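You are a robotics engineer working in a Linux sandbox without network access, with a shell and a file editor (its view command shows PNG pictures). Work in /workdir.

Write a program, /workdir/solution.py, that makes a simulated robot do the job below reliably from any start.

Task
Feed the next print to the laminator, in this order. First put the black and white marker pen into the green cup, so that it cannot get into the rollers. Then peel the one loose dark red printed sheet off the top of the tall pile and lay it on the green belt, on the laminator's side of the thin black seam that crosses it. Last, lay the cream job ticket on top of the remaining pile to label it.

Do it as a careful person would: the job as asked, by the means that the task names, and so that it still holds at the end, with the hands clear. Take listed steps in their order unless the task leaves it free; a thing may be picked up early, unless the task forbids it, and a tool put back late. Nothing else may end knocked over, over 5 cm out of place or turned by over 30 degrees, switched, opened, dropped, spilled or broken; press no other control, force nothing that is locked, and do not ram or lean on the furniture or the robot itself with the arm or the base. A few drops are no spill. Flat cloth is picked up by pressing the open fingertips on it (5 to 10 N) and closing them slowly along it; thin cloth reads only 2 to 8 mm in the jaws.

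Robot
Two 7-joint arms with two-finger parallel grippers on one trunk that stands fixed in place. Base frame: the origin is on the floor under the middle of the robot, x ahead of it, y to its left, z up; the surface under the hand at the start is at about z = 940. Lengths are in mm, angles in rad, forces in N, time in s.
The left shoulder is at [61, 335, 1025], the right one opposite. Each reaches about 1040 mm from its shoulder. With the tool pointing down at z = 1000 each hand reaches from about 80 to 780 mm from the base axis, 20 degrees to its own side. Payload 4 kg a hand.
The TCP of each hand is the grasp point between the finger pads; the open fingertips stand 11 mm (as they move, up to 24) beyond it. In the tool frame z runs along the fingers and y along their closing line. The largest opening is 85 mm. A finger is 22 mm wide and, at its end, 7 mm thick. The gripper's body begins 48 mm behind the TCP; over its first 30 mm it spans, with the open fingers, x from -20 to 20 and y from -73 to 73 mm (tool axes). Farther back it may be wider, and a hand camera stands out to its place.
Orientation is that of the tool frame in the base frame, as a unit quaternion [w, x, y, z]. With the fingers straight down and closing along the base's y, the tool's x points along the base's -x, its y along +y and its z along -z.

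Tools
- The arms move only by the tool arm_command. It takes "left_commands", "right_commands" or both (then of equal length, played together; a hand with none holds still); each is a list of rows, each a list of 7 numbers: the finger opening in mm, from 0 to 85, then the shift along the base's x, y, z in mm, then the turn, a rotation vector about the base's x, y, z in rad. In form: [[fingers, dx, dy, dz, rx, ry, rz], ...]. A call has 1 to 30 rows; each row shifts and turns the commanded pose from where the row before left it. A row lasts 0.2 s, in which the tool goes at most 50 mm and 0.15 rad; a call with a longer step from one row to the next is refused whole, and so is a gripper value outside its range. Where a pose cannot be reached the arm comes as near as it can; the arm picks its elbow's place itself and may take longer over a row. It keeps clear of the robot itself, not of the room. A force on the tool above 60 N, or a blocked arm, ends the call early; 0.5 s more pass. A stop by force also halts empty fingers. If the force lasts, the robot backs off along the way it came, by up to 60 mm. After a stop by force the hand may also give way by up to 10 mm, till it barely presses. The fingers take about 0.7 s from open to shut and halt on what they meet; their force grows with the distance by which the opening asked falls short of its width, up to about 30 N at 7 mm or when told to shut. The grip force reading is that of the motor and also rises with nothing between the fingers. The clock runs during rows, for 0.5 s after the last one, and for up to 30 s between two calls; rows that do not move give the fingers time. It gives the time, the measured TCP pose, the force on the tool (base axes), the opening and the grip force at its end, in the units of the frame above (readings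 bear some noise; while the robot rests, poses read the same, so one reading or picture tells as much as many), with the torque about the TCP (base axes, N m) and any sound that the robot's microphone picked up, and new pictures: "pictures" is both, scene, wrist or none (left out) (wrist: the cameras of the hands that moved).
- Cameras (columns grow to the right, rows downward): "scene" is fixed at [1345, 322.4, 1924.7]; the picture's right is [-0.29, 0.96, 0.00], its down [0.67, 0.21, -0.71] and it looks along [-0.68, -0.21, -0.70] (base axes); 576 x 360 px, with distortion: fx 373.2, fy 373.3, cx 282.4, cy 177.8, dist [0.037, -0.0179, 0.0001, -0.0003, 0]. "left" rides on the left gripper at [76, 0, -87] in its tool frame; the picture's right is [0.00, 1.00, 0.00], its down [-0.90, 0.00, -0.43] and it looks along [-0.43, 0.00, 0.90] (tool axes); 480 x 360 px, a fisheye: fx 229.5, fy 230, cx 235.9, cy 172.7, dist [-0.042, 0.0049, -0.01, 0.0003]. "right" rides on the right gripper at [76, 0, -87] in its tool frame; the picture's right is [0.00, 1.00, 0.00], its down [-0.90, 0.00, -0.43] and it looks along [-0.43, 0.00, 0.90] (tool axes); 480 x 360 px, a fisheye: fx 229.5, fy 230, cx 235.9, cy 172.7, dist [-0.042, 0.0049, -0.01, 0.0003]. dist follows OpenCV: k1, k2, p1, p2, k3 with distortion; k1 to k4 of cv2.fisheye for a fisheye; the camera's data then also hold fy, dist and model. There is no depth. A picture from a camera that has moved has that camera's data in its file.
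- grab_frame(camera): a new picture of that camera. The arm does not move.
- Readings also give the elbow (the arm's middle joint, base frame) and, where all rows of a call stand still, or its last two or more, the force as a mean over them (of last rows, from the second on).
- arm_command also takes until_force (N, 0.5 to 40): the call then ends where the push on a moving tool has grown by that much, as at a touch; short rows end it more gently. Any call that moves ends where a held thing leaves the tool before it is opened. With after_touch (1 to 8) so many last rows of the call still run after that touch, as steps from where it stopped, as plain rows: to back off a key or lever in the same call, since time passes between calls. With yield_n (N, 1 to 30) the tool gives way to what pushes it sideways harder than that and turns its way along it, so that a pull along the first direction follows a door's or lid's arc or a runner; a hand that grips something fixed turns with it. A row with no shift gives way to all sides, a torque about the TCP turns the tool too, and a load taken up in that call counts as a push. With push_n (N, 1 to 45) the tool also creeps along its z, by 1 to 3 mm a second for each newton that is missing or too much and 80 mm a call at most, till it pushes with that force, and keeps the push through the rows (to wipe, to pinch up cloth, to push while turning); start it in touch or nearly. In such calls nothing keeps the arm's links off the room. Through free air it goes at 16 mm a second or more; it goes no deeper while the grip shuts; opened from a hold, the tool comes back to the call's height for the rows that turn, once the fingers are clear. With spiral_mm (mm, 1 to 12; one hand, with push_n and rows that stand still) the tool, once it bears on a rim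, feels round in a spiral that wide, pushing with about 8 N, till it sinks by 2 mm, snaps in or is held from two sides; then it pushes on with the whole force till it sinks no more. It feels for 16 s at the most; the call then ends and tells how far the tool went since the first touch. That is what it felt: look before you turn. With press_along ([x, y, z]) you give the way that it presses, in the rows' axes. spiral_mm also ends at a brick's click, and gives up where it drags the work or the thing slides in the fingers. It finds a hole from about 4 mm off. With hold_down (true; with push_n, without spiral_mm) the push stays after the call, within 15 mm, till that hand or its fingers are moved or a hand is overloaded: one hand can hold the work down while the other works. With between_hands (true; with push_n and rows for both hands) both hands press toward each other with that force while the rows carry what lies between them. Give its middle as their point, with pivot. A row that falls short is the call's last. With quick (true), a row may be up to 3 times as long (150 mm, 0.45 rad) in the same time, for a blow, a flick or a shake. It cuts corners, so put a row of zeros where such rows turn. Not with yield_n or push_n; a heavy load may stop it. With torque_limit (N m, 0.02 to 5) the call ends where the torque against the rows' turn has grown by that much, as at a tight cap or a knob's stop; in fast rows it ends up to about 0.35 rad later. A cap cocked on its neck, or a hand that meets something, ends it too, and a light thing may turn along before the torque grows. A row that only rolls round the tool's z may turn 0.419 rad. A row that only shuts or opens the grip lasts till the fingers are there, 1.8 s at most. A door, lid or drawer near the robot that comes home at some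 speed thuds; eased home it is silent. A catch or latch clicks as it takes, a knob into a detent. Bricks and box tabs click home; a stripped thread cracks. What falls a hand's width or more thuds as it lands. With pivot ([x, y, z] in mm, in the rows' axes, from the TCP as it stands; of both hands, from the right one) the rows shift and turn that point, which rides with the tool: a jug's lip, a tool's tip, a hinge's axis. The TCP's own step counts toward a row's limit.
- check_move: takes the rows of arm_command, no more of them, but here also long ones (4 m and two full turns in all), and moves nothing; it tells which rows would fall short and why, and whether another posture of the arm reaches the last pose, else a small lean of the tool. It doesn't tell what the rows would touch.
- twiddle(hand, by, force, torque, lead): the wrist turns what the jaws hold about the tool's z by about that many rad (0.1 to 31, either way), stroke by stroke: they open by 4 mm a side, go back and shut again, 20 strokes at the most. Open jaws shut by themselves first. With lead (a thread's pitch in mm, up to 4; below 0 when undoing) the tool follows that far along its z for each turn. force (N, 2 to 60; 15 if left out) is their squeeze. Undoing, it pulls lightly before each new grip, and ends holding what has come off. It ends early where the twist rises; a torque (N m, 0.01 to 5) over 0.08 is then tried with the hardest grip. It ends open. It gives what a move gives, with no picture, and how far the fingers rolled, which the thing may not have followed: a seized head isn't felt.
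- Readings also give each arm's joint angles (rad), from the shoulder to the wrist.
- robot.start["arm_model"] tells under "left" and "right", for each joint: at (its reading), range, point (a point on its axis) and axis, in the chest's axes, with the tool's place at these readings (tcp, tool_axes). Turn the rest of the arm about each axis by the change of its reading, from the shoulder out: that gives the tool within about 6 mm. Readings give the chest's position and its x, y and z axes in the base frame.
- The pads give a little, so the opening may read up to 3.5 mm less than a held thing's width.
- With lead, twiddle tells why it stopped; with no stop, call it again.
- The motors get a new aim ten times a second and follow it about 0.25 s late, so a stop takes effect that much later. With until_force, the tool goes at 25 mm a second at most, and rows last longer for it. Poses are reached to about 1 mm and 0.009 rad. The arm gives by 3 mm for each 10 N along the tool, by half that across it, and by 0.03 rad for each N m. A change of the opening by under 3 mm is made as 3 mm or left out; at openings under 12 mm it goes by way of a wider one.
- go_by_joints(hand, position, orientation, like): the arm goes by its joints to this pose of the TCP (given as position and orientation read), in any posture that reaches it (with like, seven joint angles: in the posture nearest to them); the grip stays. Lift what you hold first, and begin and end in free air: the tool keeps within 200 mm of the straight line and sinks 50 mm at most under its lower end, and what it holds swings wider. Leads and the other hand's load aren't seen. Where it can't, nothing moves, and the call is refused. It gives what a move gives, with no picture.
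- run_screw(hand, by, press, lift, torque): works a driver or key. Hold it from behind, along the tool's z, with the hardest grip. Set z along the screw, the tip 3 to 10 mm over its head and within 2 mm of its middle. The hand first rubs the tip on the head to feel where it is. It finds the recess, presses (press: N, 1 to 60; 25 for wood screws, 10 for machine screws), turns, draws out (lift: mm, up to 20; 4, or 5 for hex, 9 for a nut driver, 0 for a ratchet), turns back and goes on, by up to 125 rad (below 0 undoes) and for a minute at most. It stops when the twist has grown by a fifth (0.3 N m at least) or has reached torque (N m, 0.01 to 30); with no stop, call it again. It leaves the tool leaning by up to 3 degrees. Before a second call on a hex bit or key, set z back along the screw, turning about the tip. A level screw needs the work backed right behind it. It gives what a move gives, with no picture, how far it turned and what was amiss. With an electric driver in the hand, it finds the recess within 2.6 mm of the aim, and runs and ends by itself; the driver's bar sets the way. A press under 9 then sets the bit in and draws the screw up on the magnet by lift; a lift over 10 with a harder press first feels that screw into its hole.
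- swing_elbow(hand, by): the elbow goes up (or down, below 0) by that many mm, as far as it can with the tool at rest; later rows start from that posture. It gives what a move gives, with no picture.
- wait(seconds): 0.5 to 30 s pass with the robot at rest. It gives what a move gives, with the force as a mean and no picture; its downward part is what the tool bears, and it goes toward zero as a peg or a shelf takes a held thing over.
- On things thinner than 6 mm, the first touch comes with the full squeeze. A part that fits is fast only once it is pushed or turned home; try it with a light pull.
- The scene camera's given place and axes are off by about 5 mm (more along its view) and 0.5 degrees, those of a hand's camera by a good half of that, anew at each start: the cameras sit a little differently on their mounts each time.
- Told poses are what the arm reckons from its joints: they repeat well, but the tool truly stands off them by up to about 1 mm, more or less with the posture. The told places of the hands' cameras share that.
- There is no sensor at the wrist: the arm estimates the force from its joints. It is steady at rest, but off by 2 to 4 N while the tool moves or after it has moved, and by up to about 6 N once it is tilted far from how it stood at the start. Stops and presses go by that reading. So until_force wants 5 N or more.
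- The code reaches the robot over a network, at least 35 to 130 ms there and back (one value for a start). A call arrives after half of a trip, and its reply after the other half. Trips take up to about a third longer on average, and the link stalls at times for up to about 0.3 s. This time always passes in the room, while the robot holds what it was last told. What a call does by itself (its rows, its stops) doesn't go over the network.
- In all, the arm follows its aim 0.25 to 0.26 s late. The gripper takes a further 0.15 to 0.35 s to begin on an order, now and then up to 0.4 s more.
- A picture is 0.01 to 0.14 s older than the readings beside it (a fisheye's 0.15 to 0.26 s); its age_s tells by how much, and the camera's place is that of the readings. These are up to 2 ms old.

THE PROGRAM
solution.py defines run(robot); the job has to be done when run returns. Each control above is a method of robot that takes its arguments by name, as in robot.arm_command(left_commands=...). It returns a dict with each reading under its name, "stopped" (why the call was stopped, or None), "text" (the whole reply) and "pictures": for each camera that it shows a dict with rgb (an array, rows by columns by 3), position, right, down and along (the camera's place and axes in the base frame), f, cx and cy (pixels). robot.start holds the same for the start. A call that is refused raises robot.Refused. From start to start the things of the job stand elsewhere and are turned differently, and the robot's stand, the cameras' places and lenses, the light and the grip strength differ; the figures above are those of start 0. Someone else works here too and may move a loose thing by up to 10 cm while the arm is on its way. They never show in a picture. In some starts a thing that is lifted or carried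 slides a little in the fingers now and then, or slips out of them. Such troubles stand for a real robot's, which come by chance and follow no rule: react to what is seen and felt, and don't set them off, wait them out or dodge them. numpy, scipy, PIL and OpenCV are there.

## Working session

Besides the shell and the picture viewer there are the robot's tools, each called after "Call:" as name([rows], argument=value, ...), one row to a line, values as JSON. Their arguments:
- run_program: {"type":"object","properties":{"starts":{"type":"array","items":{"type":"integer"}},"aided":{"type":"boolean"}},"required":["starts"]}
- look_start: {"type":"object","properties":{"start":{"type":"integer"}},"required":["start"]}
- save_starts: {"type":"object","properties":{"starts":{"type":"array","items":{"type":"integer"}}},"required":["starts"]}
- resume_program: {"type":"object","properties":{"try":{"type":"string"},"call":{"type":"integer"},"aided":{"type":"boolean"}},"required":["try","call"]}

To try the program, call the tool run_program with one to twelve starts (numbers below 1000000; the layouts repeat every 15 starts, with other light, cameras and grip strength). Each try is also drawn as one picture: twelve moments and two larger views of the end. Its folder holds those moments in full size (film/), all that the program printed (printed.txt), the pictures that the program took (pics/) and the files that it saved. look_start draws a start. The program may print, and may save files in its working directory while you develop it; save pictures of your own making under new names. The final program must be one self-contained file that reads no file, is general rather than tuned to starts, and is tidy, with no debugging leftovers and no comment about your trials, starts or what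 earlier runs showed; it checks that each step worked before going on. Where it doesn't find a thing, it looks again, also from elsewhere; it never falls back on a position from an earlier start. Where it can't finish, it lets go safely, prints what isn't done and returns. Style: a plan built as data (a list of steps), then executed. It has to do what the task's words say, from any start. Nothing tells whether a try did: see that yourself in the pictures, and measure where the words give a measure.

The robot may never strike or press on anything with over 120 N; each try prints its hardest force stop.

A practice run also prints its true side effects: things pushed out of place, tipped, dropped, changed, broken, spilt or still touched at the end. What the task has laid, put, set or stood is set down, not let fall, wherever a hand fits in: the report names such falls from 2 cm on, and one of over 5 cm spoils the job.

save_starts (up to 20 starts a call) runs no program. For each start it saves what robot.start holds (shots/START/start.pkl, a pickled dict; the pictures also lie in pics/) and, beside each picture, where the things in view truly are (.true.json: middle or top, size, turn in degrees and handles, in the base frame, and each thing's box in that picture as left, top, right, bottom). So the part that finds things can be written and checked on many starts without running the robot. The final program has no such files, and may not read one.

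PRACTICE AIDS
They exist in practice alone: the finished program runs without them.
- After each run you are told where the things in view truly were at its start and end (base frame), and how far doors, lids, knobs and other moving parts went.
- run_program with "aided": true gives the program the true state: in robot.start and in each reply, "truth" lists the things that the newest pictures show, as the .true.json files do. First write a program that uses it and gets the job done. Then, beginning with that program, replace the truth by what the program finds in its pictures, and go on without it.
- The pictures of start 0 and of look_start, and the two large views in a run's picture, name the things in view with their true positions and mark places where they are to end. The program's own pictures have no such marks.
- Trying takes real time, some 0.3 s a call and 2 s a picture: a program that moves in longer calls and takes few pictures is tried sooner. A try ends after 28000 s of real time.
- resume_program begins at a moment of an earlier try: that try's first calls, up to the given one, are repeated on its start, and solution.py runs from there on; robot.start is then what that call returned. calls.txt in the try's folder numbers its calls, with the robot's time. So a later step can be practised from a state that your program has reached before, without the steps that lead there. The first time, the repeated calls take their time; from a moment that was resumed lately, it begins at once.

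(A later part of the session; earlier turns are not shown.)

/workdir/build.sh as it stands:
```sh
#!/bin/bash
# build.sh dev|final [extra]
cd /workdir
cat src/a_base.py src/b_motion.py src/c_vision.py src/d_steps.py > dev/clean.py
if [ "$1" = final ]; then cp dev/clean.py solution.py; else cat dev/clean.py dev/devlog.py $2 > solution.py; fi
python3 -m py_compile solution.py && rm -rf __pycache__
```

```bash
cd /workdir && cat dev/devlog.py dev/fake.py dev/cam.py dev/mos.py dev/dbg.py
```

```text
# ======== development wrapper (not part of the final program)
import pickle, time as _time, os, sys
np.set_printoptions(precision=1, suppress=True, linewidth=170)
TRUTH = {}
TRACE = []
_print = print
def trace(*a):
    (_print(*a) if NOW.get('fake') else TRACE.append(' '.join(map(str, a))))
def print(*a):
    _print(*a, '@%d' % NOW.get('n', 0)); TRACE.append(' '.join(map(str, a)))
LOG = []
NOW = {}
def _note(reply):
    for t in reply.get('truth', []) or []:
        n = t['name']
        if n in ('marker pen', 'green plastic cup', 'job ticket', 'printed sheet', 'water bottle') and (n not in TRUTH or np.abs(np.subtract(t['centre'], TRUTH[n]['centre'])).max() > 1.5):
            trace('      truth', n, t['centre'], t.get('yaw', ''), t.get('tilt', ''), t.get('top_z', ''), t.get('lies_open', ''))
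        TRUTH[n] = t
_call = Cell.call
def _traced(self, control, **a):
    try: _call(self, control, **a)
    except Trouble as e:
        trace('   REFUSED', e, np.round(a.get('like', []), 2).tolist()); raise
    r = self.reply; h = a.get('hand') or ('left' if 'left_commands' in a else 'right')
    NOW['n'] = NOW.get('n', 0) + 1
    opts = {k: v for k, v in a.items() if k in ('until_force', 'push_n', 'pictures')}
    extra = [l[:150] for l in r['text'].split('\n') if not l.startswith(('left_', 'right_', 'time', 'chest')) and 'joints allow' not in l and 'as was asked' not in l]
    dev = ' like%.2f' % np.abs(np.subtract(a['like'], r[h + '_joint angles'])).max() if 'like' in a else ''
    hand = getattr(self, h)
    trace(f"   #{NOW['n']} {r['time']:.1f} {control[:3]} {h[0]} p={r[h+'_position']} F={r[h+'_wrist_force']} w={r[h+'_width']} q={np.round(r[h+'_joint angles'],1).tolist()} clr={hand.clearance(hand.posture, True)[0]:.0f}{dev} {opts or ''} {'STOP' if r['stopped'] else ''} {extra or ''}")
    _note(r)
Cell.call = _traced
_view = Cell.view
VIEWS = []
def _logged_view(self, picture):
    v = _view(self, picture); v.index = len(VIEWS)
    VIEWS.append(dict(position=picture and picture['position'], call=NOW.get('n'), bodies=v.bodies, truth=dict(TRUTH), action=NOW.get('action'), poses={h.side: tuple(h.pose) for h in self.hands}, loads={h.side: h.load for h in self.hands}, openings={h.side: h.opening for h in self.hands}))
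    return v
Cell.view = _logged_view
def _P(t, dz=None):
    if 'own_corners' in t:
        c = np.array(t['own_corners']); e = c[1] - c[0], c[2] - c[1]
        return Place(c.mean(0), wrap(heading_of(max(e, key=np.linalg.norm)), 180))
    return Place(np.array(t['centre']), t.get('yaw', 0))
def _at(p, z): return Place(np.r_[p.centre[:2], z], p.heading)
def _belt():
    t = TRUTH['feed belt']['top']; return place_at(t[0] - 312, t[1] - 198, BENCH_Z)
def _flat(n, z): return _at(_P(TRUTH[n]), z) if abs(TRUTH[n]['centre'][2] - z) < 15 else None
STUBS = dict(
    find_sheet=lambda v, z, *a, **k: _flat('printed sheet', z), find_ticket=lambda v, z, *a, **k: _flat('job ticket', z),
    find_belt=lambda *a: _belt(), find_bench_edge=lambda *a: Place(_belt().point(-248), 0.0),
    find_bottle=lambda *a: _at(_P(TRUTH['water bottle']), BENCH_Z), find_cup=lambda *a, **k: _at(_P(TRUTH['green plastic cup']), BENCH_Z),
    find_pen=lambda *a, **k: _flat('marker pen', BENCH_Z + PEN_RADIUS),
    cup_holds_pen=lambda *a: _P(TRUTH['marker pen']).distance(_P(TRUTH['green plastic cup'])) < 30)
def _wrap(name):
    real = globals().get(name)
    def f(views, *a, **k):
        t0 = _time.time(); out = (real or STUBS[name])(views, *a, **k)
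        idx = [v.index for v in (views if isinstance(views, list) else [views])]
        LOG.append((name, idx, [(x.centre, x.heading) if isinstance(x, Place) else x for x in a], k))
        err = ''
        if real and TRUTH and name in STUBS and isinstance(out, Place):
            try:
                s = STUBS[name](views, *a, **k); err = f'ERR {(out.centre - s.centre)[:2]} {wrap(out.heading - s.heading, 180):.1f}'
            except Exception: err = 'ERR no truth'
        trace('   ', name, idx, (out.centre, round(float(out.heading), 1)) if isinstance(out, Place) else out, err, '%.1fs' % (_time.time() - t0))
        return out
    globals()[name] = f
for _n in set(STUBS) | {n for n in list(globals()) if n.startswith('find_')}: _wrap(_n)
def _act(f):
    def g(cell):
        NOW['action'] = f.__name__; trace(f.__name__); return f(cell)
    return g
PLAN = [s._replace(actions=[_act(a) for a in s.actions], check=_act(s.check)) for s in PLAN]
_run = run
def run(robot):
    NOW['fake'] = getattr(robot, 'fake', False) is True; _note(robot.start); t0 = _time.time()
    try: _run(robot)
    finally:
        if not NOW['fake']: 
            import json; json.dump((VIEWS, LOG), open('log.json', 'w'), default=lambda x: np.round(x, 3).tolist())
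            open('trace.txt', 'w').write('\n'.join(TRACE) + '\n')
        print('wall %.0f cpu %.0f' % (_time.time() - t0, _time.process_time()))
"""Kinematic stand-in for the robot, to check reach and clearance of the plans offline."""
import sys, pickle, json, copy, io, contextlib, numpy as np
sys.path.insert(0,'/workdir/dev')
def load(stub=True):
    src=open('/workdir/dev/clean.py').read()
    src+="\nfor _n in [n for n in globals() if n.startswith('find_') or n in('cup_holds_pen',)]: del globals()[_n]\nclass View:\n    def __init__(s,p,b): s.picture,s.bodies=p,b\n"
    g={'__name__':'sol'}; exec(src+open('/workdir/dev/devlog.py').read(),g); return g
class Fake:
    fake=True
    class Refused(Exception): pass
    def __init__(s,g,start,pen=None,cup=None,ticket=None):
        s.g=g; d=pickle.load(open(f'/workdir/shots/{start}/start.pkl','rb')); s.start=d; s.t=0
        s.T={t['name']:t for c in('left','right','scene') for t in json.load(open(f'/workdir/shots/{start}/pics/000_{c}.true.json'))['things']}
        if pen: s.T['marker pen'].update(centre=[pen[0],pen[1],949.],yaw=pen[2])
        if cup: s.T['green plastic cup'].update(centre=[cup[0],cup[1],1015.])
        if ticket:
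            c=np.array(s.T['job ticket']['own_corners']); m=c.mean(0); c=(c-m)@g['turn']([0,0,1],ticket[2]).T+m+[ticket[0],ticket[1],0]
            s.T['job ticket'].update(own_corners=c.tolist(),centre=c.mean(0).tolist())
        d['truth']=copy.deepcopy(list(s.T.values()))
        s.arm={h:g['Arm'](d['arm_model'][h],np.array(d['chest position'])) for h in('left','right')}
        s.q={h:np.array(d[h+'_joint angles']) for h in s.arm}; s.w={h:85. for h in s.arm}; s.held=None
    def pose(s,h):
        p,R=s.arm[h].forward(s.q[h])[:2]; return p[0],R[0]
    def reply(s,stopped=None):
        r={'stopped':stopped,'text':'','time':s.t,'truth':copy.deepcopy(list(s.T.values())),'pictures':{'left':None,'right':None,'scene':None}}
        for h in s.arm:
            p,R=s.pose(h); r[h+'_position']=p.round(1).tolist(); r[h+'_orientation']=np.roll(s.g['Rotation'].from_matrix(R).as_quat(),1).tolist()
            r[h+'_joint angles']=s.q[h].tolist(); r[h+'_width']=s.w[h]; r[h+'_wrist_force']=0
        return r
    def pts(s,n):
        t=s.T[n]
        if 'own_corners' in t: return np.array(t['own_corners'])
        return np.array(t['centre'])+np.outer([-1,1],s.g['toward'](t['yaw']))*67
    def put(s,n,P):
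        t=s.T[n]; t['centre']=P.mean(0).round(1).tolist()
        if 'own_corners' in t: t['own_corners']=P.tolist()
        else: t['yaw']=round(s.g['heading_of'](P[1]-P[0]))
    def nearest(s,p):
        if np.linalg.norm(p-s.T['marker pen']['centre'])<90 and p[2]<1000: return 'marker pen'
        return 'job ticket' if np.linalg.norm(p-s.T['job ticket']['centre'])<130 else 'printed sheet'
    def grab_frame(s,camera): return s.reply()
    def go_by_joints(s,hand,position,orientation,like):
        s.t+=.5+np.abs(s.q[hand]-like).max()/.36; s.q[hand]=np.array(like); return s.reply()
    def arm_command(s,left_commands=None,right_commands=None,until_force=None,push_n=None,**k):
        g=s.g; h='left' if left_commands else 'right'; rows=left_commands or right_commands; p,R=s.pose(h); stop=None
        if push_n: n=s.nearest(p); rel=(s.pts(n)-p)@R
        for r in rows:
            assert np.linalg.norm(r[1:4])<=50 and np.linalg.norm(r[4:])<=.15
            if r[0]==0 and s.w[h]>20:
                n_=s.nearest(p); s.held=(h,n_,(s.pts(n_)-p)@R,p.copy(),R.copy()); s.w[h]=17. if n_=='marker pen' else 1.6
            elif r[0]>0:
                if s.held and s.held[0]==h:
                    _,n_,rel_,p0,R0=s.held; P=p+rel_@R.T; s.held=None
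                    if n_!='marker pen':
                        a=g['heading_of'](R[:,2])-g['heading_of'](R0[:,2]); P=p+rel_@(g['turn']([0,0,1],a)@R0).T; P[:,2]=1161 if p[2]>1100 else 940
                    s.put(n_,P)
                s.w[h]=r[0]
            p=p+r[1:4]; R=g['Rotation'].from_rotvec(r[4:]).as_matrix()@R; s.t+=.2
            q,ok=s.arm[h].solve(g['Pose'](p,R),s.q[h],20); s.q[h]=q[0]
            if until_force:
                low=(p+R@[0,0,g['tip_reach'](s.w[h])])[2]-11*abs(R[2,0])
                if low<(1160 if p[2]>1150 else 940)+(3 if s.held else 0): stop='force'; break
        if push_n: s.put(n,p+rel@R.T)
        s.t+=.5; return s.reply(stop)
def attempt(start,verbose=False,**k):
    g=load(); f=Fake(g,start,**k); out=io.StringIO()
    with contextlib.redirect_stdout(out): g['run'](f)
    o=out.getvalue()
    if verbose: print(o)
    import re
    clr=min(int(x) for x in re.findall(r'clr=(-?\d+)',o))
    return f"start {start} {k or ''} t={f.t:.0f} minclr={clr} joints={o.count(' go_ ')} "+' | '.join(l for l in o.split('\n') if ': ' in l and not l.startswith((' ','Done')) or l.startswith('wall'))
if __name__=='__main__':
    for a in sys.argv[1:]: print(attempt(int(a),len(sys.argv)==2),flush=True)
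import numpy as np, cv2, json
from scipy.spatial.transform import Rotation as Rot
np.set_printoptions(precision=1, suppress=True, linewidth=160)
def load(p):
    p=p[:-4] if p.endswith('.png') else p
    d=json.load(open(p+'.json')); d['rgb']=cv2.imread(p+'.png')[...,::-1].copy(); return d
def axes(c): return np.array([c['right'],c['down'],c['along']],float)
def K(c): return np.array([[c['f'],0,c['cx']],[0,c['fy'],c['cy']],[0,0,1.]])
def proj(c,P):
    P=np.asarray(P,float); X=(P-np.array(c['position']))@axes(c).T
    d=np.array(c['dist'],float)
    if c['model']=='fisheye':
        r=np.hypot(X[...,0],X[...,1])+1e-9; t=np.arctan2(r,X[...,2])
        td=t*(1+d[0]*t**2+d[1]*t**4+d[2]*t**6+d[3]*t**8); x=X[...,0]/r*td; y=X[...,1]/r*td
    else:
        z=np.maximum(X[...,2],1e-3); a=X[...,0]/z; b=X[...,1]/z; r2=np.minimum(a*a+b*b,2); k=1+d[0]*r2+d[1]*r2**2+d[4]*r2**3
        x=a*k+2*d[2]*a*b+d[3]*(r2+2*a*a); y=b*k+d[2]*(r2+2*b*b)+2*d[3]*a*b
    return np.stack([x*c['f']+c['cx'],y*c['fy']+c['cy']],-1)
def ray(c,uv):
    uv=np.asarray(uv,float).reshape(-1,1,2); d=np.array(c['dist'],float)
    n=(cv2.fisheye.undistortPoints(uv,K(c),d) if c['model']=='fisheye' else cv2.undistortPoints(uv,K(c),d)).reshape(-1,2)
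    v=np.c_[n,np.ones(len(n))]@axes(c); return v/np.linalg.norm(v,axis=1,keepdims=True)
def onz(c,uv,z):
    v=ray(c,uv); p=np.array(c['position']); return p+v*((z-p[2])/v[:,2])[:,None]
def tri(obs):
    A=np.zeros((3,3));b=np.zeros(3)
    for c,uv in obs:
        v=ray(c,uv)[0]; M=np.eye(3)-np.outer(v,v); A+=M; b+=M@np.array(c['position'])
    return np.linalg.solve(A,b)
def top(c,z,x0,x1,y0,y1,res=1.):
    X,Y=np.meshgrid(np.arange(x0,x1,res),np.arange(y0,y1,res),indexing='ij')
    uv=proj(c,np.stack([X,Y,np.full_like(X,z)],-1)).astype(np.float32)
    return cv2.remap(c['rgb'],uv[...,0],uv[...,1],cv2.INTER_CUBIC)
import sys,cv2,numpy as np
# mos.py out ncol scale files...
out,nc,sc=sys.argv[1],int(sys.argv[2]),float(sys.argv[3]); fs=sys.argv[4:]
ims=[cv2.imread(f) for f in fs]
H=max(i.shape[0] for i in ims);W=max(i.shape[1] for i in ims)
T=[]
for f,i in zip(fs,ims):
    t=np.zeros((H,W,3),np.uint8); t[:i.shape[0],:i.shape[1]]=i
    t=cv2.resize(t,None,fx=sc,fy=sc,interpolation=cv2.INTER_CUBIC if sc>1 else cv2.INTER_AREA)
    p=f.split('/'); cv2.putText(t,(p[1] if len(p)>2 else '')+' '+p[-1][:-4],(3,12),0,.42,(0,255,255),1); T.append(t)
while len(T)%nc: T.append(np.zeros_like(T[0]))
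cv2.imwrite(out,np.vstack([np.hstack(T[i:i+nc]) for i in range(0,len(T),nc)]))
import sys; sys.path.insert(0,'dev')
from fake import *
def explain(g,hand,route,opening=None,posture=None):
    """per waypoint: best margins"""
    arm=hand.arm
    P=arm.postures(route[0]) if posture is None else np.atleast_2d(posture)
    print('n postures',len(P),[arm.in_range(p) for p in route])
    if not len(P): return
    for i,(a,b) in enumerate(zip(route,route[1:])):
        n,sh,sp=g['steps_between'](a,b,25,.15); ok=np.ones(len(P),bool)
        for s in range(1,n+1):
            pose=g['Pose'](a.position+s*sh,g['Rotation'].from_rotvec(s*sp).as_matrix()@a.axes)
            P,arr=arm.solve(pose,P); ok&=arr
        gap=hand.clearance(P,True,opening); m=arm.margin(P)
        k=np.argmax(np.where(ok,np.minimum(gap/45,m/.35),-9))
        c,r=arm.spheres(P[k],g['gripper_spheres'](opening or hand.opening)[6:])
        worst=min(((s.distance(c)-r).min(),n,int((s.distance(c)-r).argmin())) for n,s in hand.cell.solids.items())
        print(i+1,b.position,b.axes[:,2].round(2).tolist(),'arrived',ok.sum(),'gap %.0f margin %.2f'%(gap[k],m[k]),P[k].round(1).tolist(),worst)
if __name__=='__main__':
    g=load(); f=Fake(g,int(sys.argv[1]))
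    ch=g['Hand'].choose
    def choose(self,c,route_of,opening=None):
        c=list(c); r=ch(self,c,route_of,opening)
        if r is None:
            for x in c[:2]: print(x); explain(g,self,route_of(x),opening)
        return r
    g['Hand'].choose=choose
    g['run'](f)
```

```bash
cd /workdir && cut -c1-260 runs/010_start24/printed.txt | head -70
```

```text
      truth marker pen [692.0, -58.0, 949.0] 57.0 0  
      truth green plastic cup [668.0, -281.0, 1015.0] -97.0 0  
      truth printed sheet [626.0, 398.0, 1162.0]   1163.0 1.0
      truth job ticket [350.0, -280.0, 940.0]   940.0 1.0
      truth water bottle [545.0, -385.0, 1056.0] -90.0 0  
raise_hands
   #1 1.8 arm l p=[278.7, 560.7, 1270.3] F=[4.6, -2.0, -0.1] w=85.0 q=[-0.8, -0.1, 0.0, 1.3, 0.0, 1.7, -2.3] clr=172   
   #2 3.7 arm r p=[373.0, -335.8, 1270.1] F=[-1.5, -0.1, -1.6] w=85.0 q=[-1.3, -0.5, -0.5, 1.5, -0.6, 1.6, -2.5] clr=53   
map_bench
   #3 8.2 go_ r p=[275.3, -287.5, 1300.0] F=[-0.6, 0.0, -1.4] w=85.0 q=[-0.6, -0.6, -0.2, 1.5, -0.3, 1.7, -1.2] clr=81 like0.01   
   #4 12.7 go_ r p=[219.9, -329.9, 1319.6] F=[-1.2, 0.7, -1.4] w=85.0 q=[0.2, -0.6, 0.1, 1.5, 0.0, 1.7, 0.1] clr=88 like0.00   
   #5 13.6 arm r p=[220.0, -329.9, 1319.6] F=[-1.2, 0.8, -1.2] w=85.0 q=[0.2, -0.6, 0.1, 1.5, 0.0, 1.7, 0.1] clr=88 {'pictures': 'wrist'}  
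   #6 20.3 go_ l p=[339.4, 129.6, 1299.8] F=[1.6, 2.5, -0.3] w=85.0 q=[0.3, -0.3, -0.3, 1.4, 0.1, 1.4, -0.3] clr=62 like0.01   
   #7 21.2 arm l p=[339.6, 129.9, 1299.9] F=[1.6, 2.6, -0.4] w=85.0 q=[0.3, -0.3, -0.3, 1.4, 0.1, 1.4, -0.3] clr=62 {'pictures': 'wrist'}  
   #8 24.1 arm l p=[280.0, 450.2, 1340.1] F=[1.9, -0.5, -0.9] w=85.0 q=[0.3, -0.6, 0.4, 1.4, 0.2, 1.6, 0.2] clr=80   
   #9 24.9 arm l p=[280.2, 449.8, 1339.9] F=[1.8, -0.4, -1.1] w=85.0 q=[0.3, -0.6, 0.4, 1.4, 0.2, 1.6, 0.2] clr=80 {'pictures': 'wrist'}  
   #10 26.9 arm r p=[350.5, -169.5, 1290.9] F=[-0.9, 0.3, -0.4] w=85.0 q=[0.1, -0.3, -0.3, 1.5, 0.0, 1.4, -0.2] clr=67   
   #11 27.8 arm r p=[350.1, -169.9, 1290.9] F=[-0.9, 0.2, -0.2] w=85.0 q=[0.1, -0.3, -0.3, 1.5, 0.0, 1.4, -0.2] clr=67 {'pictures': 'wrist'}  
    find_sheet [0, 1, 2, 3] (array([ 626.,  398., 1160.]), -1.5)  0.0s
    find_belt [0, 1, 2, 3] (array([ 448., -189.,  940.]), 0.0)  0.0s
    find_bench_edge [0, 1, 2, 3] (array([ 200., -189.,  940.]), 0.0)  0.0s
    find_bottle [0, 1, 2, 3] (array([ 545., -385.,  940.]), -90.0)  0.0s
    find_cup [0, 1, 2, 3] (array([ 668., -281.,  940.]), -97.0)  0.0s
    find_pen [0, 1, 2, 3] (array([692., -58., 949.]), 57.0)  0.0s
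<lambda>
Done: survey the bench @11
locate_pen
bring_pen_into_reach
   #12 29.8 arm r p=[350.1, -169.9, 1291.0] F=[-0.8, 0.4, -0.4] w=39.5 q=[0.1, -0.3, -0.3, 1.5, 0.0, 1.4, -0.2] clr=97   
   #13 33.8 go_ r p=[557.8, -138.3, 1215.1] F=[-1.0, -1.3, 0.3] w=39.5 q=[0.4, 0.3, 0.3, 1.1, -0.4, 1.5, -1.2] clr=148 like0.00   
   #14 37.5 go_ r p=[694.5, -53.6, 1024.6] F=[-0.7, -0.7, 0.8] w=39.5 q=[0.6, 0.9, 0.8, 0.7, -0.8, 1.5, -2.2] clr=84 like0.05   
   #15 38.4 arm r p=[694.4, -53.7, 1024.9] F=[-0.9, -0.6, 0.8] w=39.5 q=[0.6, 0.9, 0.8, 0.7, -0.8, 1.5, -2.2] clr=83 {'pictures': 'wrist'}  
    find_pen [4] (array([692., -58., 949.]), 57.0)  0.0s
   #16 39.8 arm r p=[694.6, -54.3, 974.0] F=[1.0, -1.7, 0.0] w=39.5 q=[0.6, 0.9, 0.8, 0.8, -0.8, 1.4, -2.2] clr=66   
   #17 41.4 arm r p=[694.7, -54.7, 965.5] F=[-0.7, -1.0, 0.9] w=39.9 q=[0.6, 0.9, 0.8, 0.9, -0.8, 1.4, -2.2] clr=58 {'until_force': 5} STOP 
   #18 42.4 arm r p=[695.0, -54.3, 968.5] F=[-0.6, -1.9, 0.1] w=39.5 q=[0.6, 0.9, 0.8, 0.9, -0.8, 1.4, -2.2] clr=61   
   #19 44.2 arm r p=[695.0, -54.3, 968.6] F=[-0.7, -1.9, 0.5] w=17.5 q=[0.6, 0.9, 0.8, 0.9, -0.8, 1.4, -2.2] clr=61   
   #20 45.9 arm r p=[694.4, -53.8, 1034.4] F=[-0.4, -0.7, -0.3] w=17.5 q=[0.6, 0.9, 0.8, 0.7, -0.8, 1.6, -2.3] clr=86   
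      truth marker pen [692.0, -58.0, 1015.0] 57.0 1  
   #21 48.1 arm r p=[541.9, -17.3, 1035.8] F=[0.1, -1.1, 0.1] w=17.5 q=[1.1, 0.6, 1.0, 1.4, -0.6, 1.2, -2.7] clr=110   
      truth marker pen [537.0, -20.0, 1015.0] 33.0 3  
   #22 49.5 arm r p=[541.8, -15.8, 977.6] F=[-1.0, -0.3, 0.5] w=17.5 q=[1.1, 0.6, 1.0, 1.5, -0.7, 1.1, -2.6] clr=69   
      truth marker pen [537.0, -19.0, 958.0] 33.0 2  
   #23 51.3 arm r p=[542.2, -16.2, 968.2] F=[-0.5, -0.5, 1.5] w=17.5 q=[1.1, 0.6, 1.0, 1.5, -0.7, 1.1, -2.6] clr=60 {'until_force': 5} STOP 
      truth marker pen [538.0, -19.0, 949.0] 33.0 0  
   #24 52.9 arm r p=[542.3, -16.2, 968.2] F=[0.0, -0.2, 0.7] w=39.5 q=[1.1, 0.6, 1.0, 1.5, -0.7, 1.1, -2.6] clr=60   
   #25 54.1 arm r p=[541.4, -16.5, 1035.0] F=[-1.0, -0.3, -0.3] w=39.5 q=[1.1, 0.6, 1.0, 1.3, -0.6, 1.2, -2.7] clr=111   
   #26 54.9 arm r p=[541.3, -16.4, 1034.6] F=[-0.9, -0.3, -0.3] w=39.5 q=[1.1, 0.6, 1.0, 1.4, -0.6, 1.2, -2.7] clr=111 {'pictures': 'wrist'}  
    find_pen [5] (array([538., -19., 949.]), 33.0)  0.0s
take_pen
   #27 58.3 go_ r p=[591.3, -157.0, 1022.9] F=[-1.1, -0.1, -0.4] w=39.5 q=[0.8, 0.4, 0.5, 1.5, 0.1, 0.9, -2.5] clr=75 like0.01   
   #28 61.3 go_ r p=[634.4, -131.5, 1103.4] F=[-0.9, -0.4, -0.9] w=39.5 q=[0.6, 0.3, 0.0, 1.7, 0.9, 0.5, -2.3] clr=109 like0.02   
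   #29 65.3 go_ r p=[486.1, -52.6, 1022.8] F=[-1.5, -0.1, 0.0] w=39.5 q=[-0.2, 0.2, -0.9, 2.2, 2.0, 0.2, -1.9] clr=95 like0.03   
   #30 66.1 arm r p=[486.3, -52.6, 1022.8] F=[-1.6, -0.2, 0.2] w=39.5 q=[-0.2, 0.2, -0.9, 2.2, 2.0, 0.2, -1.9] clr=95 {'pictures': 'wrist'}  
    find_pen [6] (array([538., -19., 949.]), 33.0)  0.0s
   #31 67.6 arm r p=[485.3, -52.2, 972.3] F=[-1.8, -0.4, 0.2] w=39.5 q=[-0.3, 0.4, -1.1, 2.3, 2.2, 0.5, -2.1] clr=44   
   #32 69.2 arm r p=[485.6, -53.0, 963.6] F=[-2.5, -0.9, 0.7] w=39.5 q=[-0.2, 0.5, -1.1, 2.3, 2.3, 0.5, -2.1] clr=36 {'until_force': 5} STOP 
   #33 70.2 arm r p=[485.5, -52.8, 966.8] F=[-1.6, -0.1, -1.4] w=39.5 q=[-0.2, 0.5, -1.1, 2.3, 2.3, 0.5, -2.1] clr=39   
   #34 72.0 arm r p=[485.4, -52.8, 966.8] F=[-1.6, 0.2, -0.8] w=16.8 q=[-0.2, 0.5, -1.1, 2.3, 2.3, 0.5, -2.1] clr=39   
   #35 73.7 arm r p=[486.8, -53.2, 1032.7] F=[-1.0, 0.2, -0.6] w=16.8 q=[-0.2, 0.2, -0.8, 2.2, 1.9, 0.1, -1.8] clr=104   
      truth marker pen [539.0, -19.0, 1015.0] 33.0 0  
stand_pen_in_cup
   REFUSED go_by_joints was refused: it found no way there; nothing moved [0.02, 0.23, -0.23, 1.6, 2.28, -0.54, -0.99]
   #36 76.1 go_ r p=[558.6, -33.1, 1104.5] F=[-1.1, -0.4, -0.6] w=0.0 q=[-0.2, 0.2, -0.6, 2.0, 2.0, -0.1, -1.5] clr=159 like0.11  STOP ['heard: thud', 'stopped (right hand): the held thing left the tool; the commanded pose is now the measured one']
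      truth marker pen [600.0, 17.0, 950.0] 55.0 37  
put the marker pen into the cup: stopped (right hand): the held thing left the tool; the commanded pose is now the measured one @36
   #37 78.0 arm r p=[557.7, -32.0, 1103.9] F=[-1.0, 0.2, 0.4] w=30.1 q=[-0.2, 0.2, -0.7, 2.0, 2.0, -0.1, -1.5] clr=159   
   #38 79.3 arm r p=[558.1, -31.5, 1164.0] F=[-1.6, -0.2, -0.1] w=30.1 q=[0.2, 0.1, -0.2, 1.8, 2.4, -0.3, -1.9] clr=164   
   #39 83.8 go_ r p=[532.0, -380.0, 1469.1] F=[-1.6, -0.4, -2.8] w=30.1 q=[0.2, -0.3, -0.1, 1.7, 1.2, 0.7, -0.9] clr=182 like0.05   
   #40 88.0 go_ r p=[220.1, -330.0, 1320.0] F=[-0.6, -0.6, -1.3] w=30.1 q=[0.2, -0.6, 0.1, 1.5, 0.0, 1.7, 0.1] clr=173 like0.00   
```

```bash
cd /workdir && sed -n 70,160p runs/010_start24/printed.txt | sed 's/ q=\[[^]]*\]//' | cut -c1-200 | grep -v "go_ " | head -60; echo ------; sed 's/ q=\[[^]]*\]//' runs/010_start25/printed.txt | cut -c1-200 | sed -n '26,60p'
```

```text
locate_pen
   #41 91.3 arm r p=[521.2, -60.6, 1208.3] F=[0.2, -1.1, 0.4] w=30.1 clr=159   
   #42 92.1 arm r p=[521.0, -61.1, 1208.6] F=[0.3, -1.1, 0.3] w=30.1 clr=159 {'pictures': 'wrist'}  
    find_pen [7] (array([600.,  17., 949.]), 55.0)  0.0s
bring_pen_into_reach
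take_pen
   #43 93.7 arm r p=[520.9, -61.3, 1208.7] F=[0.2, -1.3, 0.5] w=39.9 clr=159   
   #44 95.8 arm r p=[565.0, -33.9, 1022.6] F=[-0.5, 0.2, 0.9] w=39.9 clr=94   
   #45 96.7 arm r p=[565.1, -33.8, 1022.6] F=[-0.5, 0.3, 1.1] w=39.9 clr=95 {'pictures': 'wrist'}  
    find_pen [8] (array([600.,  17., 949.]), 55.0)  0.0s
   #46 98.1 arm r p=[563.7, -32.9, 972.7] F=[-0.3, -0.6, 1.2] w=39.9 clr=45   
   #47 99.7 arm r p=[565.2, -34.3, 963.1] F=[-0.1, -0.7, 0.9] w=39.9 clr=34 {'until_force': 5} STOP 
   #48 100.7 arm r p=[564.7, -34.3, 966.0] F=[-0.3, 0.1, -0.1] w=39.9 clr=38   
   #49 102.4 arm r p=[564.7, -34.3, 965.9] F=[-0.4, 0.1, 0.0] w=16.8 clr=37   
   #50 103.8 arm r p=[564.5, -33.6, 1029.8] F=[-0.5, 0.1, 0.7] w=0.0 clr=102  STOP ['stopped in row 4 (right hand): the held thing left the tool; the commanded pose is now the measured one']
      truth marker pen [597.0, 13.0, 950.0] 54.0 36  
put the marker pen into the cup: stopped in row 4 (right hand): the held thing left the tool; the commanded pose is now the measured one @50
   #51 105.6 arm r p=[564.5, -33.3, 1030.0] F=[-0.8, 0.3, 1.1] w=30.1 clr=102   
   #52 106.8 arm r p=[564.6, -33.4, 1089.8] F=[-0.2, -1.0, 0.0] w=30.1 clr=143   
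locate_pen
   #55 115.7 arm r p=[522.7, -60.6, 1208.2] F=[-0.6, 0.7, 0.4] w=30.1 clr=159   
   #56 116.5 arm r p=[522.4, -60.9, 1208.4] F=[-0.9, 0.8, 0.0] w=30.1 clr=159 {'pictures': 'wrist'}  
    find_pen [9] (array([597.,  13., 949.]), 54.0)  0.0s
bring_pen_into_reach
take_pen
   #57 118.2 arm r p=[522.4, -60.9, 1208.5] F=[-0.9, 0.9, 0.0] w=39.9 clr=159   
   #58 120.4 arm r p=[561.0, -37.3, 1023.3] F=[-0.9, -0.3, 0.7] w=39.9 clr=95   
   #59 121.2 arm r p=[560.9, -37.1, 1023.2] F=[-1.0, -0.5, 0.8] w=39.9 clr=95 {'pictures': 'wrist'}  
    find_pen [10] (array([597.,  13., 949.]), 54.0)  0.0s
   #60 122.6 arm r p=[559.8, -36.8, 971.7] F=[-1.3, -0.1, 0.9] w=39.9 clr=44   
   #61 124.2 arm r p=[560.3, -37.4, 963.3] F=[-1.2, -0.9, 1.1] w=39.9 clr=36 {'until_force': 5} STOP 
   #62 125.3 arm r p=[560.1, -37.1, 966.6] F=[-0.6, -0.8, 0.3] w=39.9 clr=38   
   #63 127.1 arm r p=[560.1, -37.1, 966.5] F=[-0.6, -0.8, 0.5] w=16.8 clr=38   
   #64 128.4 arm r p=[561.3, -37.9, 1032.3] F=[-0.9, -0.1, 0.4] w=0.0 clr=104  STOP ['stopped in row 5 (right hand): the held thing left the tool; the commanded pose is now the measured one']
      truth marker pen [594.0, 8.0, 950.0] 54.0 36  
put the marker pen into the cup: stopped in row 5 (right hand): the held thing left the tool; the commanded pose is now the measured one @64
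   #65 130.1 arm r p=[561.6, -37.7, 1032.1] F=[-1.2, -0.4, 0.6] w=30.1 clr=104   
   #66 131.3 arm r p=[561.5, -38.1, 1092.5] F=[-1.8, -1.2, 0.8] w=30.1 clr=141   
locate_pen
   #69 140.3 arm r p=[522.9, -60.9, 1208.6] F=[-0.1, 1.1, 0.0] w=30.1 clr=159   
   #70 141.1 arm r p=[522.6, -61.2, 1208.6] F=[0.0, 1.1, 0.1] w=30.1 clr=159 {'pictures': 'wrist'}  
    find_pen [11] (array([594.,   8., 949.]), 54.0)  0.0s
bring_pen_into_reach
take_pen
   #71 142.9 arm r p=[522.6, -61.2, 1208.7] F=[-0.1, 0.7, -0.3] w=39.9 clr=159   
   #72 145.1 arm r p=[557.0, -42.2, 1023.4] F=[-1.5, 0.7, 0.8] w=39.9 clr=96   
   #73 146.0 arm r p=[557.1, -42.1, 1023.6] F=[-1.6, 0.5, 0.6] w=39.9 clr=96 {'pictures': 'wrist'}  
    find_pen [12] (array([594.,   8., 949.]), 54.0)  0.0s
   #74 147.4 arm r p=[557.7, -41.6, 971.0] F=[-2.0, -0.4, 1.1] w=39.9 clr=43   
   #75 148.9 arm r p=[557.9, -41.9, 963.4] F=[-2.0, -1.5, 1.9] w=39.9 clr=36 {'until_force': 5} STOP 
   #76 150.0 arm r p=[557.8, -41.8, 966.8] F=[-1.1, -0.9, 0.4] w=39.9 clr=39   
   #77 151.8 arm r p=[557.8, -41.7, 966.8] F=[-1.4, -0.9, 0.5] w=16.8 clr=39   
   #78 153.4 arm r p=[557.4, -42.7, 1032.7] F=[-2.0, 0.3, 0.1] w=16.8 clr=104   
      truth marker pen [594.0, 7.0, 1016.0] 54.0 37  
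stand_pen_in_cup
      truth marker pen [689.0, -240.0, 1209.0] 103.0 94  
      truth marker pen [680.0, -277.0, 1182.0] -179.0 82  
   #81 164.9 arm r p=[675.2, -280.0, 1244.8] F=[-0.4, 0.1, -0.1] w=16.8 clr=119 {'pictures': 'wrist'}  
    find_cup [13] (array([ 668., -281.,  940.]), -97.0)  0.0s
   #82 167.1 arm r p=[670.8, -280.8, 1130.7] F=[0.1, 0.0, -0.7] w=16.8 clr=50   
------
locate_pen
bring_pen_into_reach
   #11 26.7 arm r p=[349.5, -170.3, 1289.8] F=[-0.4, -1.3, -0.8] w=40.4 clr=98   
   #12 31.1 arm r p=[631.6, 38.7, 1024.3] F=[0.6, -0.6, -1.3] w=40.4 clr=84   
   #13 31.8 arm r p=[631.5, 38.7, 1024.4] F=[0.6, -0.7, -1.2] w=40.4 clr=84 {'pictures': 'wrist'}  
    find_pen [4] (array([633.,  38., 949.]), -44.0)  0.0s
   #14 33.2 arm r p=[632.2, 39.2, 974.2] F=[0.9, -1.7, 0.2] w=40.4 clr=60   
      truth marker pen [670.0, 116.0, 948.0] -34.0 34  
   #15 34.8 arm r p=[632.3, 39.2, 965.1] F=[2.3, -0.1, 1.5] w=40.4 clr=51 {'until_force': 5} STOP 
   #16 35.7 arm r p=[632.0, 39.4, 968.4] F=[2.5, -0.4, -0.4] w=40.4 clr=54   
   #17 37.3 arm r p=[632.0, 39.4, 968.4] F=[2.5, -0.4, -0.5] w=0.0 clr=54   
put the marker pen into the cup: the fingers shut to 0.0 mm @17
   #18 39.1 arm r p=[632.0, 39.4, 968.3] F=[2.6, -0.4, -0.5] w=30.0 clr=54   
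   #19 40.2 arm r p=[631.7, 39.2, 1028.6] F=[1.4, 0.1, -3.0] w=30.0 clr=84   
   #20 44.7 arm r p=[219.3, -329.9, 1319.9] F=[0.8, -2.2, -0.9] w=30.0 clr=157   
locate_pen
   #21 49.3 go_ r p=[453.2, 71.3, 1208.6] F=[1.2, -1.6, -1.0] w=30.0 clr=124 like0.04   
   #22 50.1 arm r p=[452.5, 70.4, 1208.2] F=[1.4, -1.9, 0.2] w=30.0 clr=124 {'pictures': 'wrist'}  
    find_pen [5] (array([670., 116., 949.]), -34.0)  0.0s
bring_pen_into_reach
put the marker pen into the cup: neither hand can reach the pen @22
   #23 52.2 arm r p=[453.1, 70.2, 1268.0] F=[1.5, -1.7, -0.7] w=30.0 clr=106   
   #24 55.9 go_ r p=[219.4, -330.1, 1320.3] F=[2.9, 0.5, 0.6] w=30.0 clr=156 like0.01   
locate_pen
bring_pen_into_reach
   #25 58.5 arm l p=[279.9, 449.9, 1340.1] F=[1.8, -2.6, 0.1] w=40.4 clr=149   
   #26 62.2 go_ l p=[398.3, 799.8, 1428.2] F=[1.8, -2.8, 2.8] w=40.4 clr=143 like0.11   
   REFUSED go_by_joints was refused: it found no way there; nothing moved [0.17, 0.34, 0.91, 1.14, 1.01, -0.2, 0.79]
   #27 64.4 go_ l p=[536.5, 801.5, 1528.4] F=[3.2, -3.0, 1.5] w=40.4 clr=134 like0.04   
   #28 66.7 go_ l p=[722.8, 627.4, 1562.4] F=[3.9, -3.4, 2.4] w=40.4 clr=125 like0.03   
   #29 70.1 go_ l p=[810.4, 172.8, 1228.9] F=[0.9, -3.3, 0.1] w=40.4 clr=56 like0.04   
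   #30 72.2 go_ l p=[673.4, 113.6, 1025.0] F=[-0.4, 0.0, 0.0] w=40.4 clr=63 like0.04   
   #31 72.9 arm l p=[673.7, 113.7, 1025.1] F=[-0.3, 0.9, -0.1] w=40.4 clr=62 {'pictures': 'wrist'}  
    find_pen [6] (array([670., 116., 949.]), -34.0)  0.0s
   #32 74.3 arm l p=[673.7, 113.1, 973.8] F=[0.8, -1.1, 1.2] w=40.4 clr=62   
```

```bash
cd /workdir && sed -i 's/def choose(self,c,route_of,opening=None):/def choose(self,c,route_of,opening=None,*a):/; s/r=ch(self,c,route_of,opening)/r=ch(self,c,route_of,opening,*a)/; s/for x in c\[:2\]/for x in c[:9]/' dev/dbg.py && ./build.sh dev && python3 dev/dbg.py 7 2>&1 | grep -v "^   #" | cut -c1-220 | sed -n '14,62p'; nproc
```

```text
<lambda>
Done: survey the bench @10
locate_pen
bring_pen_into_reach
1
n postures 0 [np.False_, np.False_, np.False_]
-1
n postures 0 [np.False_, np.False_, np.False_]
(0, 90, 0, 0)
n postures 0 [np.False_, np.False_, np.False_, np.True_, np.True_, np.True_]
(0, 90, 0, -25)
n postures 0 [np.False_, np.False_, np.False_, np.True_, np.True_, np.True_]
(0, 90, 180, 0)
n postures 0 [np.False_, np.False_, np.False_, np.True_, np.True_, np.True_]
(0, 90, 180, -25)
n postures 0 [np.False_, np.False_, np.False_, np.True_, np.True_, np.True_]
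(180, 90, 0, 0)
n postures 0 [np.False_, np.False_, np.False_, np.True_, np.True_, np.True_]
(180, 90, 0, -25)
n postures 0 [np.False_, np.False_, np.False_, np.True_, np.True_, np.True_]
(180, 90, 180, 0)
n postures 0 [np.False_, np.False_, np.False_, np.True_, np.True_, np.True_]
(180, 90, 180, -25)
n postures 0 [np.False_, np.False_, np.False_, np.True_, np.True_, np.True_]
(0, 75, 0, 0)
n postures 0 [np.False_, np.False_, np.False_, np.True_, np.True_, np.True_]
    find_pen [4] (array([665., 141., 949.]), 137.0)  0.0s
      truth marker pen [488.0, 31.1, 950.9] -140 0  
    find_pen [5] (array([488. ,  31.1, 949. ]), -140.0)  0.0s
take_pen
    find_pen [6] (array([488. ,  31.1, 949. ]), -140.0)  0.0s
stand_pen_in_cup
0.49518841253724855
n postures 98 [np.True_, np.True_, np.True_, np.True_]
1 [ 614.9 -324.1 1129.9] [0.48, 0.0, -0.87] arrived 98 gap -15 margin 0.61 [2.2, -0.7, 1.5, 1.5, 1.0, 1.3, 2.4] (np.float64(-14.563045274102933), 'bottle_neck', 18)
2 [ 608.9 -324.1 1081.9] [0.48, 0.0, -0.87] arrived 98 gap -37 margin 0.23 [0.6, 0.3, 0.8, 1.6, 2.8, -0.8, 0.3] (np.float64(-37.23606165003458), 'bottle_neck', 18)
3 [ 608.9 -324.1 1151.9] [0.48, 0.0, -0.87] arrived 98 gap 7 margin 0.60 [2.3, -0.7, 1.3, 1.4, -2.1, -1.4, -0.7] (np.float64(7.436897324362235), 'bottle_neck', 18)
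-29.50481158746275
n postures 90 [np.True_, np.True_, np.True_, np.True_]
1 [ 614.  -327.  1129.9] [0.42, -0.24, -0.87] arrived 88 gap 19 margin 0.69 [1.0, 0.8, 1.8, 1.4, 2.3, -1.4, 0.1] (np.float64(19.029480442523926), 'bottle_neck', 18)
2 [ 608.8 -324.1 1081.9] [0.42, -0.24, -0.87] arrived 89 gap 6 margin 0.20 [-2.4, -1.3, -0.8, 1.5, 1.7, -1.8, 0.4] (np.float64(5.873774009175907), 'bottle', 18)
3 [ 608.8 -324.1 1151.9] [0.42, -0.24, -0.87] arrived 90 gap 29 margin 0.33 [2.5, -0.7, 1.4, 1.4, 1.3, 1.7, 1.8] (np.float64(28.89505648376138), 'bottle_neck', 18)
30.49518841253725
n postures 109 [np.True_, np.True_, np.True_, np.True_]
1 [ 614.1 -321.1 1129.9] [0.42, 0.25, -0.87] arrived 103 gap 2 margin 0.69 [-0.9, 0.8, -1.6, 1.4, -2.4, -1.3, -0.0] (np.float64(1.7013061542381678), 'bottle_neck', 18)
2 [ 609.  -324.2 1081.9] [0.42, 0.25, -0.87] arrived 106 gap -12 margin 0.00 [3.0, -0.3, -3.1, 1.5, -0.4, 1.0, -2.2] (np.float64(-12.071473523206075), 'bottle', 18)
3 [ 609.  -324.2 1151.9] [0.42, 0.25, -0.87] arrived 109 gap 15 margin 0.18 [2.4, -1.2, 0.8, 1.3, 1.4, 1.9, 2.8] (np.float64(15.280978237887261), 'bottle_neck', 18)
-59.504811587462754
n postures 81 [np.True_, np.True_, np.True_, np.True_]
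2
```

```bash
cd /workdir && python3 dev/dbg.py 7 2>&1 | grep -v "^   #" | cut -c1-200 | sed -n '61,95p'
```

```text
-59.504811587462754
n postures 81 [np.True_, np.True_, np.True_, np.True_]
1 [ 611.9 -329.1 1129.9] [0.25, -0.42, -0.87] arrived 76 gap 19 margin 0.36 [0.9, 1.0, 2.0, 1.2, 2.2, -1.7, -0.4] (np.float64(18.937427619340163), 'bottle_neck', 15)
2 [ 608.8 -324.  1081.9] [0.25, -0.42, -0.87] arrived 81 gap 4 margin 0.74 [0.3, 0.4, -0.0, 1.3, 0.5, 1.3, 1.7] (np.float64(4.312532460681226), 'bottle', 15)
3 [ 608.8 -324.  1151.9] [0.25, -0.42, -0.87] arrived 81 gap 32 margin 0.55 [0.3, 0.4, -0.0, 1.1, 0.5, 1.5, 1.8] (np.float64(32.39323964417031), 'bottle_neck', 15)
60.495188412537246
n postures 91 [np.True_, np.True_, np.True_, np.True_]
1 [ 612.  -319.  1129.9] [0.24, 0.42, -0.87] arrived 89 gap 19 margin 0.54 [-0.0, 0.4, 0.4, 1.2, -0.7, 1.5, -1.7] (np.float64(19.16610459770527), 'bottle_neck', 14)
2 [ 609.1 -324.2 1081.9] [0.24, 0.42, -0.87] arrived 91 gap 3 margin 0.74 [-0.3, 0.4, -0.0, 1.3, -0.5, 1.3, -1.7] (np.float64(3.136530895319215), 'bottle', 14)
3 [ 609.1 -324.2 1151.9] [0.24, 0.42, -0.87] arrived 91 gap 31 margin 0.27 [2.4, -1.1, 1.0, 1.1, -2.1, -1.8, 0.4] (np.float64(31.427722076217243), 'bottle_neck', 14)
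-89.50481158746275
n postures 0 [np.False_, np.True_, np.True_, np.True_]
90.49518841253725
n postures 0 [np.False_, np.True_, np.True_, np.True_]
-119.50481158746275
n postures 0 [np.False_, np.True_, np.True_, np.False_]
120.49518841253725
n postures 0 [np.False_, np.True_, np.True_, np.False_]
put the marker pen into the cup: there is no way into the cup @36
locate_pen
    find_pen [7] (array([487.8,  31.2, 949. ]), -140.0)  0.0s
bring_pen_into_reach
take_pen
    find_pen [8] (array([487.8,  31.2, 949. ]), -140.0)  0.0s
stand_pen_in_cup
0.49518841253724855
n postures 98 [np.True_, np.True_, np.True_, np.True_]
1 [ 614.9 -324.  1129.8] [0.48, 0.0, -0.87] arrived 98 gap -15 margin 0.61 [2.2, -0.7, 1.5, 1.5, 1.0, 1.3, 2.4] (np.float64(-14.631250245653291), 'bottle_neck', 18)
2 [ 608.9 -324.1 1081.8] [0.48, 0.0, -0.87] arrived 98 gap -37 margin 0.23 [0.6, 0.3, 0.8, 1.6, 2.8, -0.8, 0.3] (np.float64(-37.19039290015735), 'bottle_neck', 18)
3 [ 608.9 -324.1 1151.8] [0.48, 0.0, -0.87] arrived 98 gap 7 margin 0.19 [-2.4, -1.0, -1.0, 1.4, 1.7, -1.9, 0.9] (np.float64(7.36869158747777), 'bottle_neck', 18)
-29.50481158746275
n postures 90 [np.True_, np.True_, np.True_, np.True_]
1 [ 614.1 -327.  1129.8] [0.42, -0.24, -0.87] arrived 88 gap 19 margin 0.21 [-2.4, -1.1, -0.9, 1.4, 1.7, -1.8, 0.3] (np.float64(19.071817617563717), 'bottle_neck', 18)
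2 [ 608.8 -324.  1081.8] [0.42, -0.24, -0.87] arrived 89 gap 6 margin 0.79 [1.0, 0.8, 1.8, 1.6, 2.2, -1.2, 0.2] (np.float64(5.9178946047542595), 'bottle', 18)
3 [ 608.8 -324.  1151.8] [0.42, -0.24, -0.87] arrived 90 gap 29 margin 0.60 [0.4, 0.3, 0.3, 1.3, 0.2, 1.1, 2.5] (np.float64(28.901025046437063), 'bottle_neck', 18)
```

```bash
cd /workdir && ls runs/010_start16/pics | head -50 | tr '\n' ' '; cat runs/010_start16/pics/$(ls runs/010_start16/pics | grep json | head -1) | head -c 900; python3 dev/mos.py dev/a.png 4 1 $(ls runs/010_start16/pics/*.png | grep -v 000_ | head -16)
```

```text
000_left.json 000_left.png 000_right.json 000_right.png 000_scene.json 000_scene.png 005_right.json 005_right.png 008_left.json 008_left.png 010_left.json 010_left.png 013_right.json 013_right.png 017_right.json 017_right.png 027_right.json 027_right.png 036_right.json 036_right.png 040_left.json 040_left.png 047_left.json 047_left.png 062_right.json 062_right.png 066_right.json 066_right.png 070_right.json 070_right.png 077_right.json 077_right.png 094_left.json 094_left.png {"position": [540.4, 192.9, 1215.6], "right": [0.0016, 1.0, -0.0003], "down": [0.9015, -0.0013, 0.4327], "along": [0.4327, -0.0009, -0.9015], "f": 229.5, "cx": 235.9, "cy": 172.7, "fy": 230.0, "dist": [-0.042, 0.0049, -0.01, 0.0003], "model": "fisheye", "age_s": 0.19}
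```

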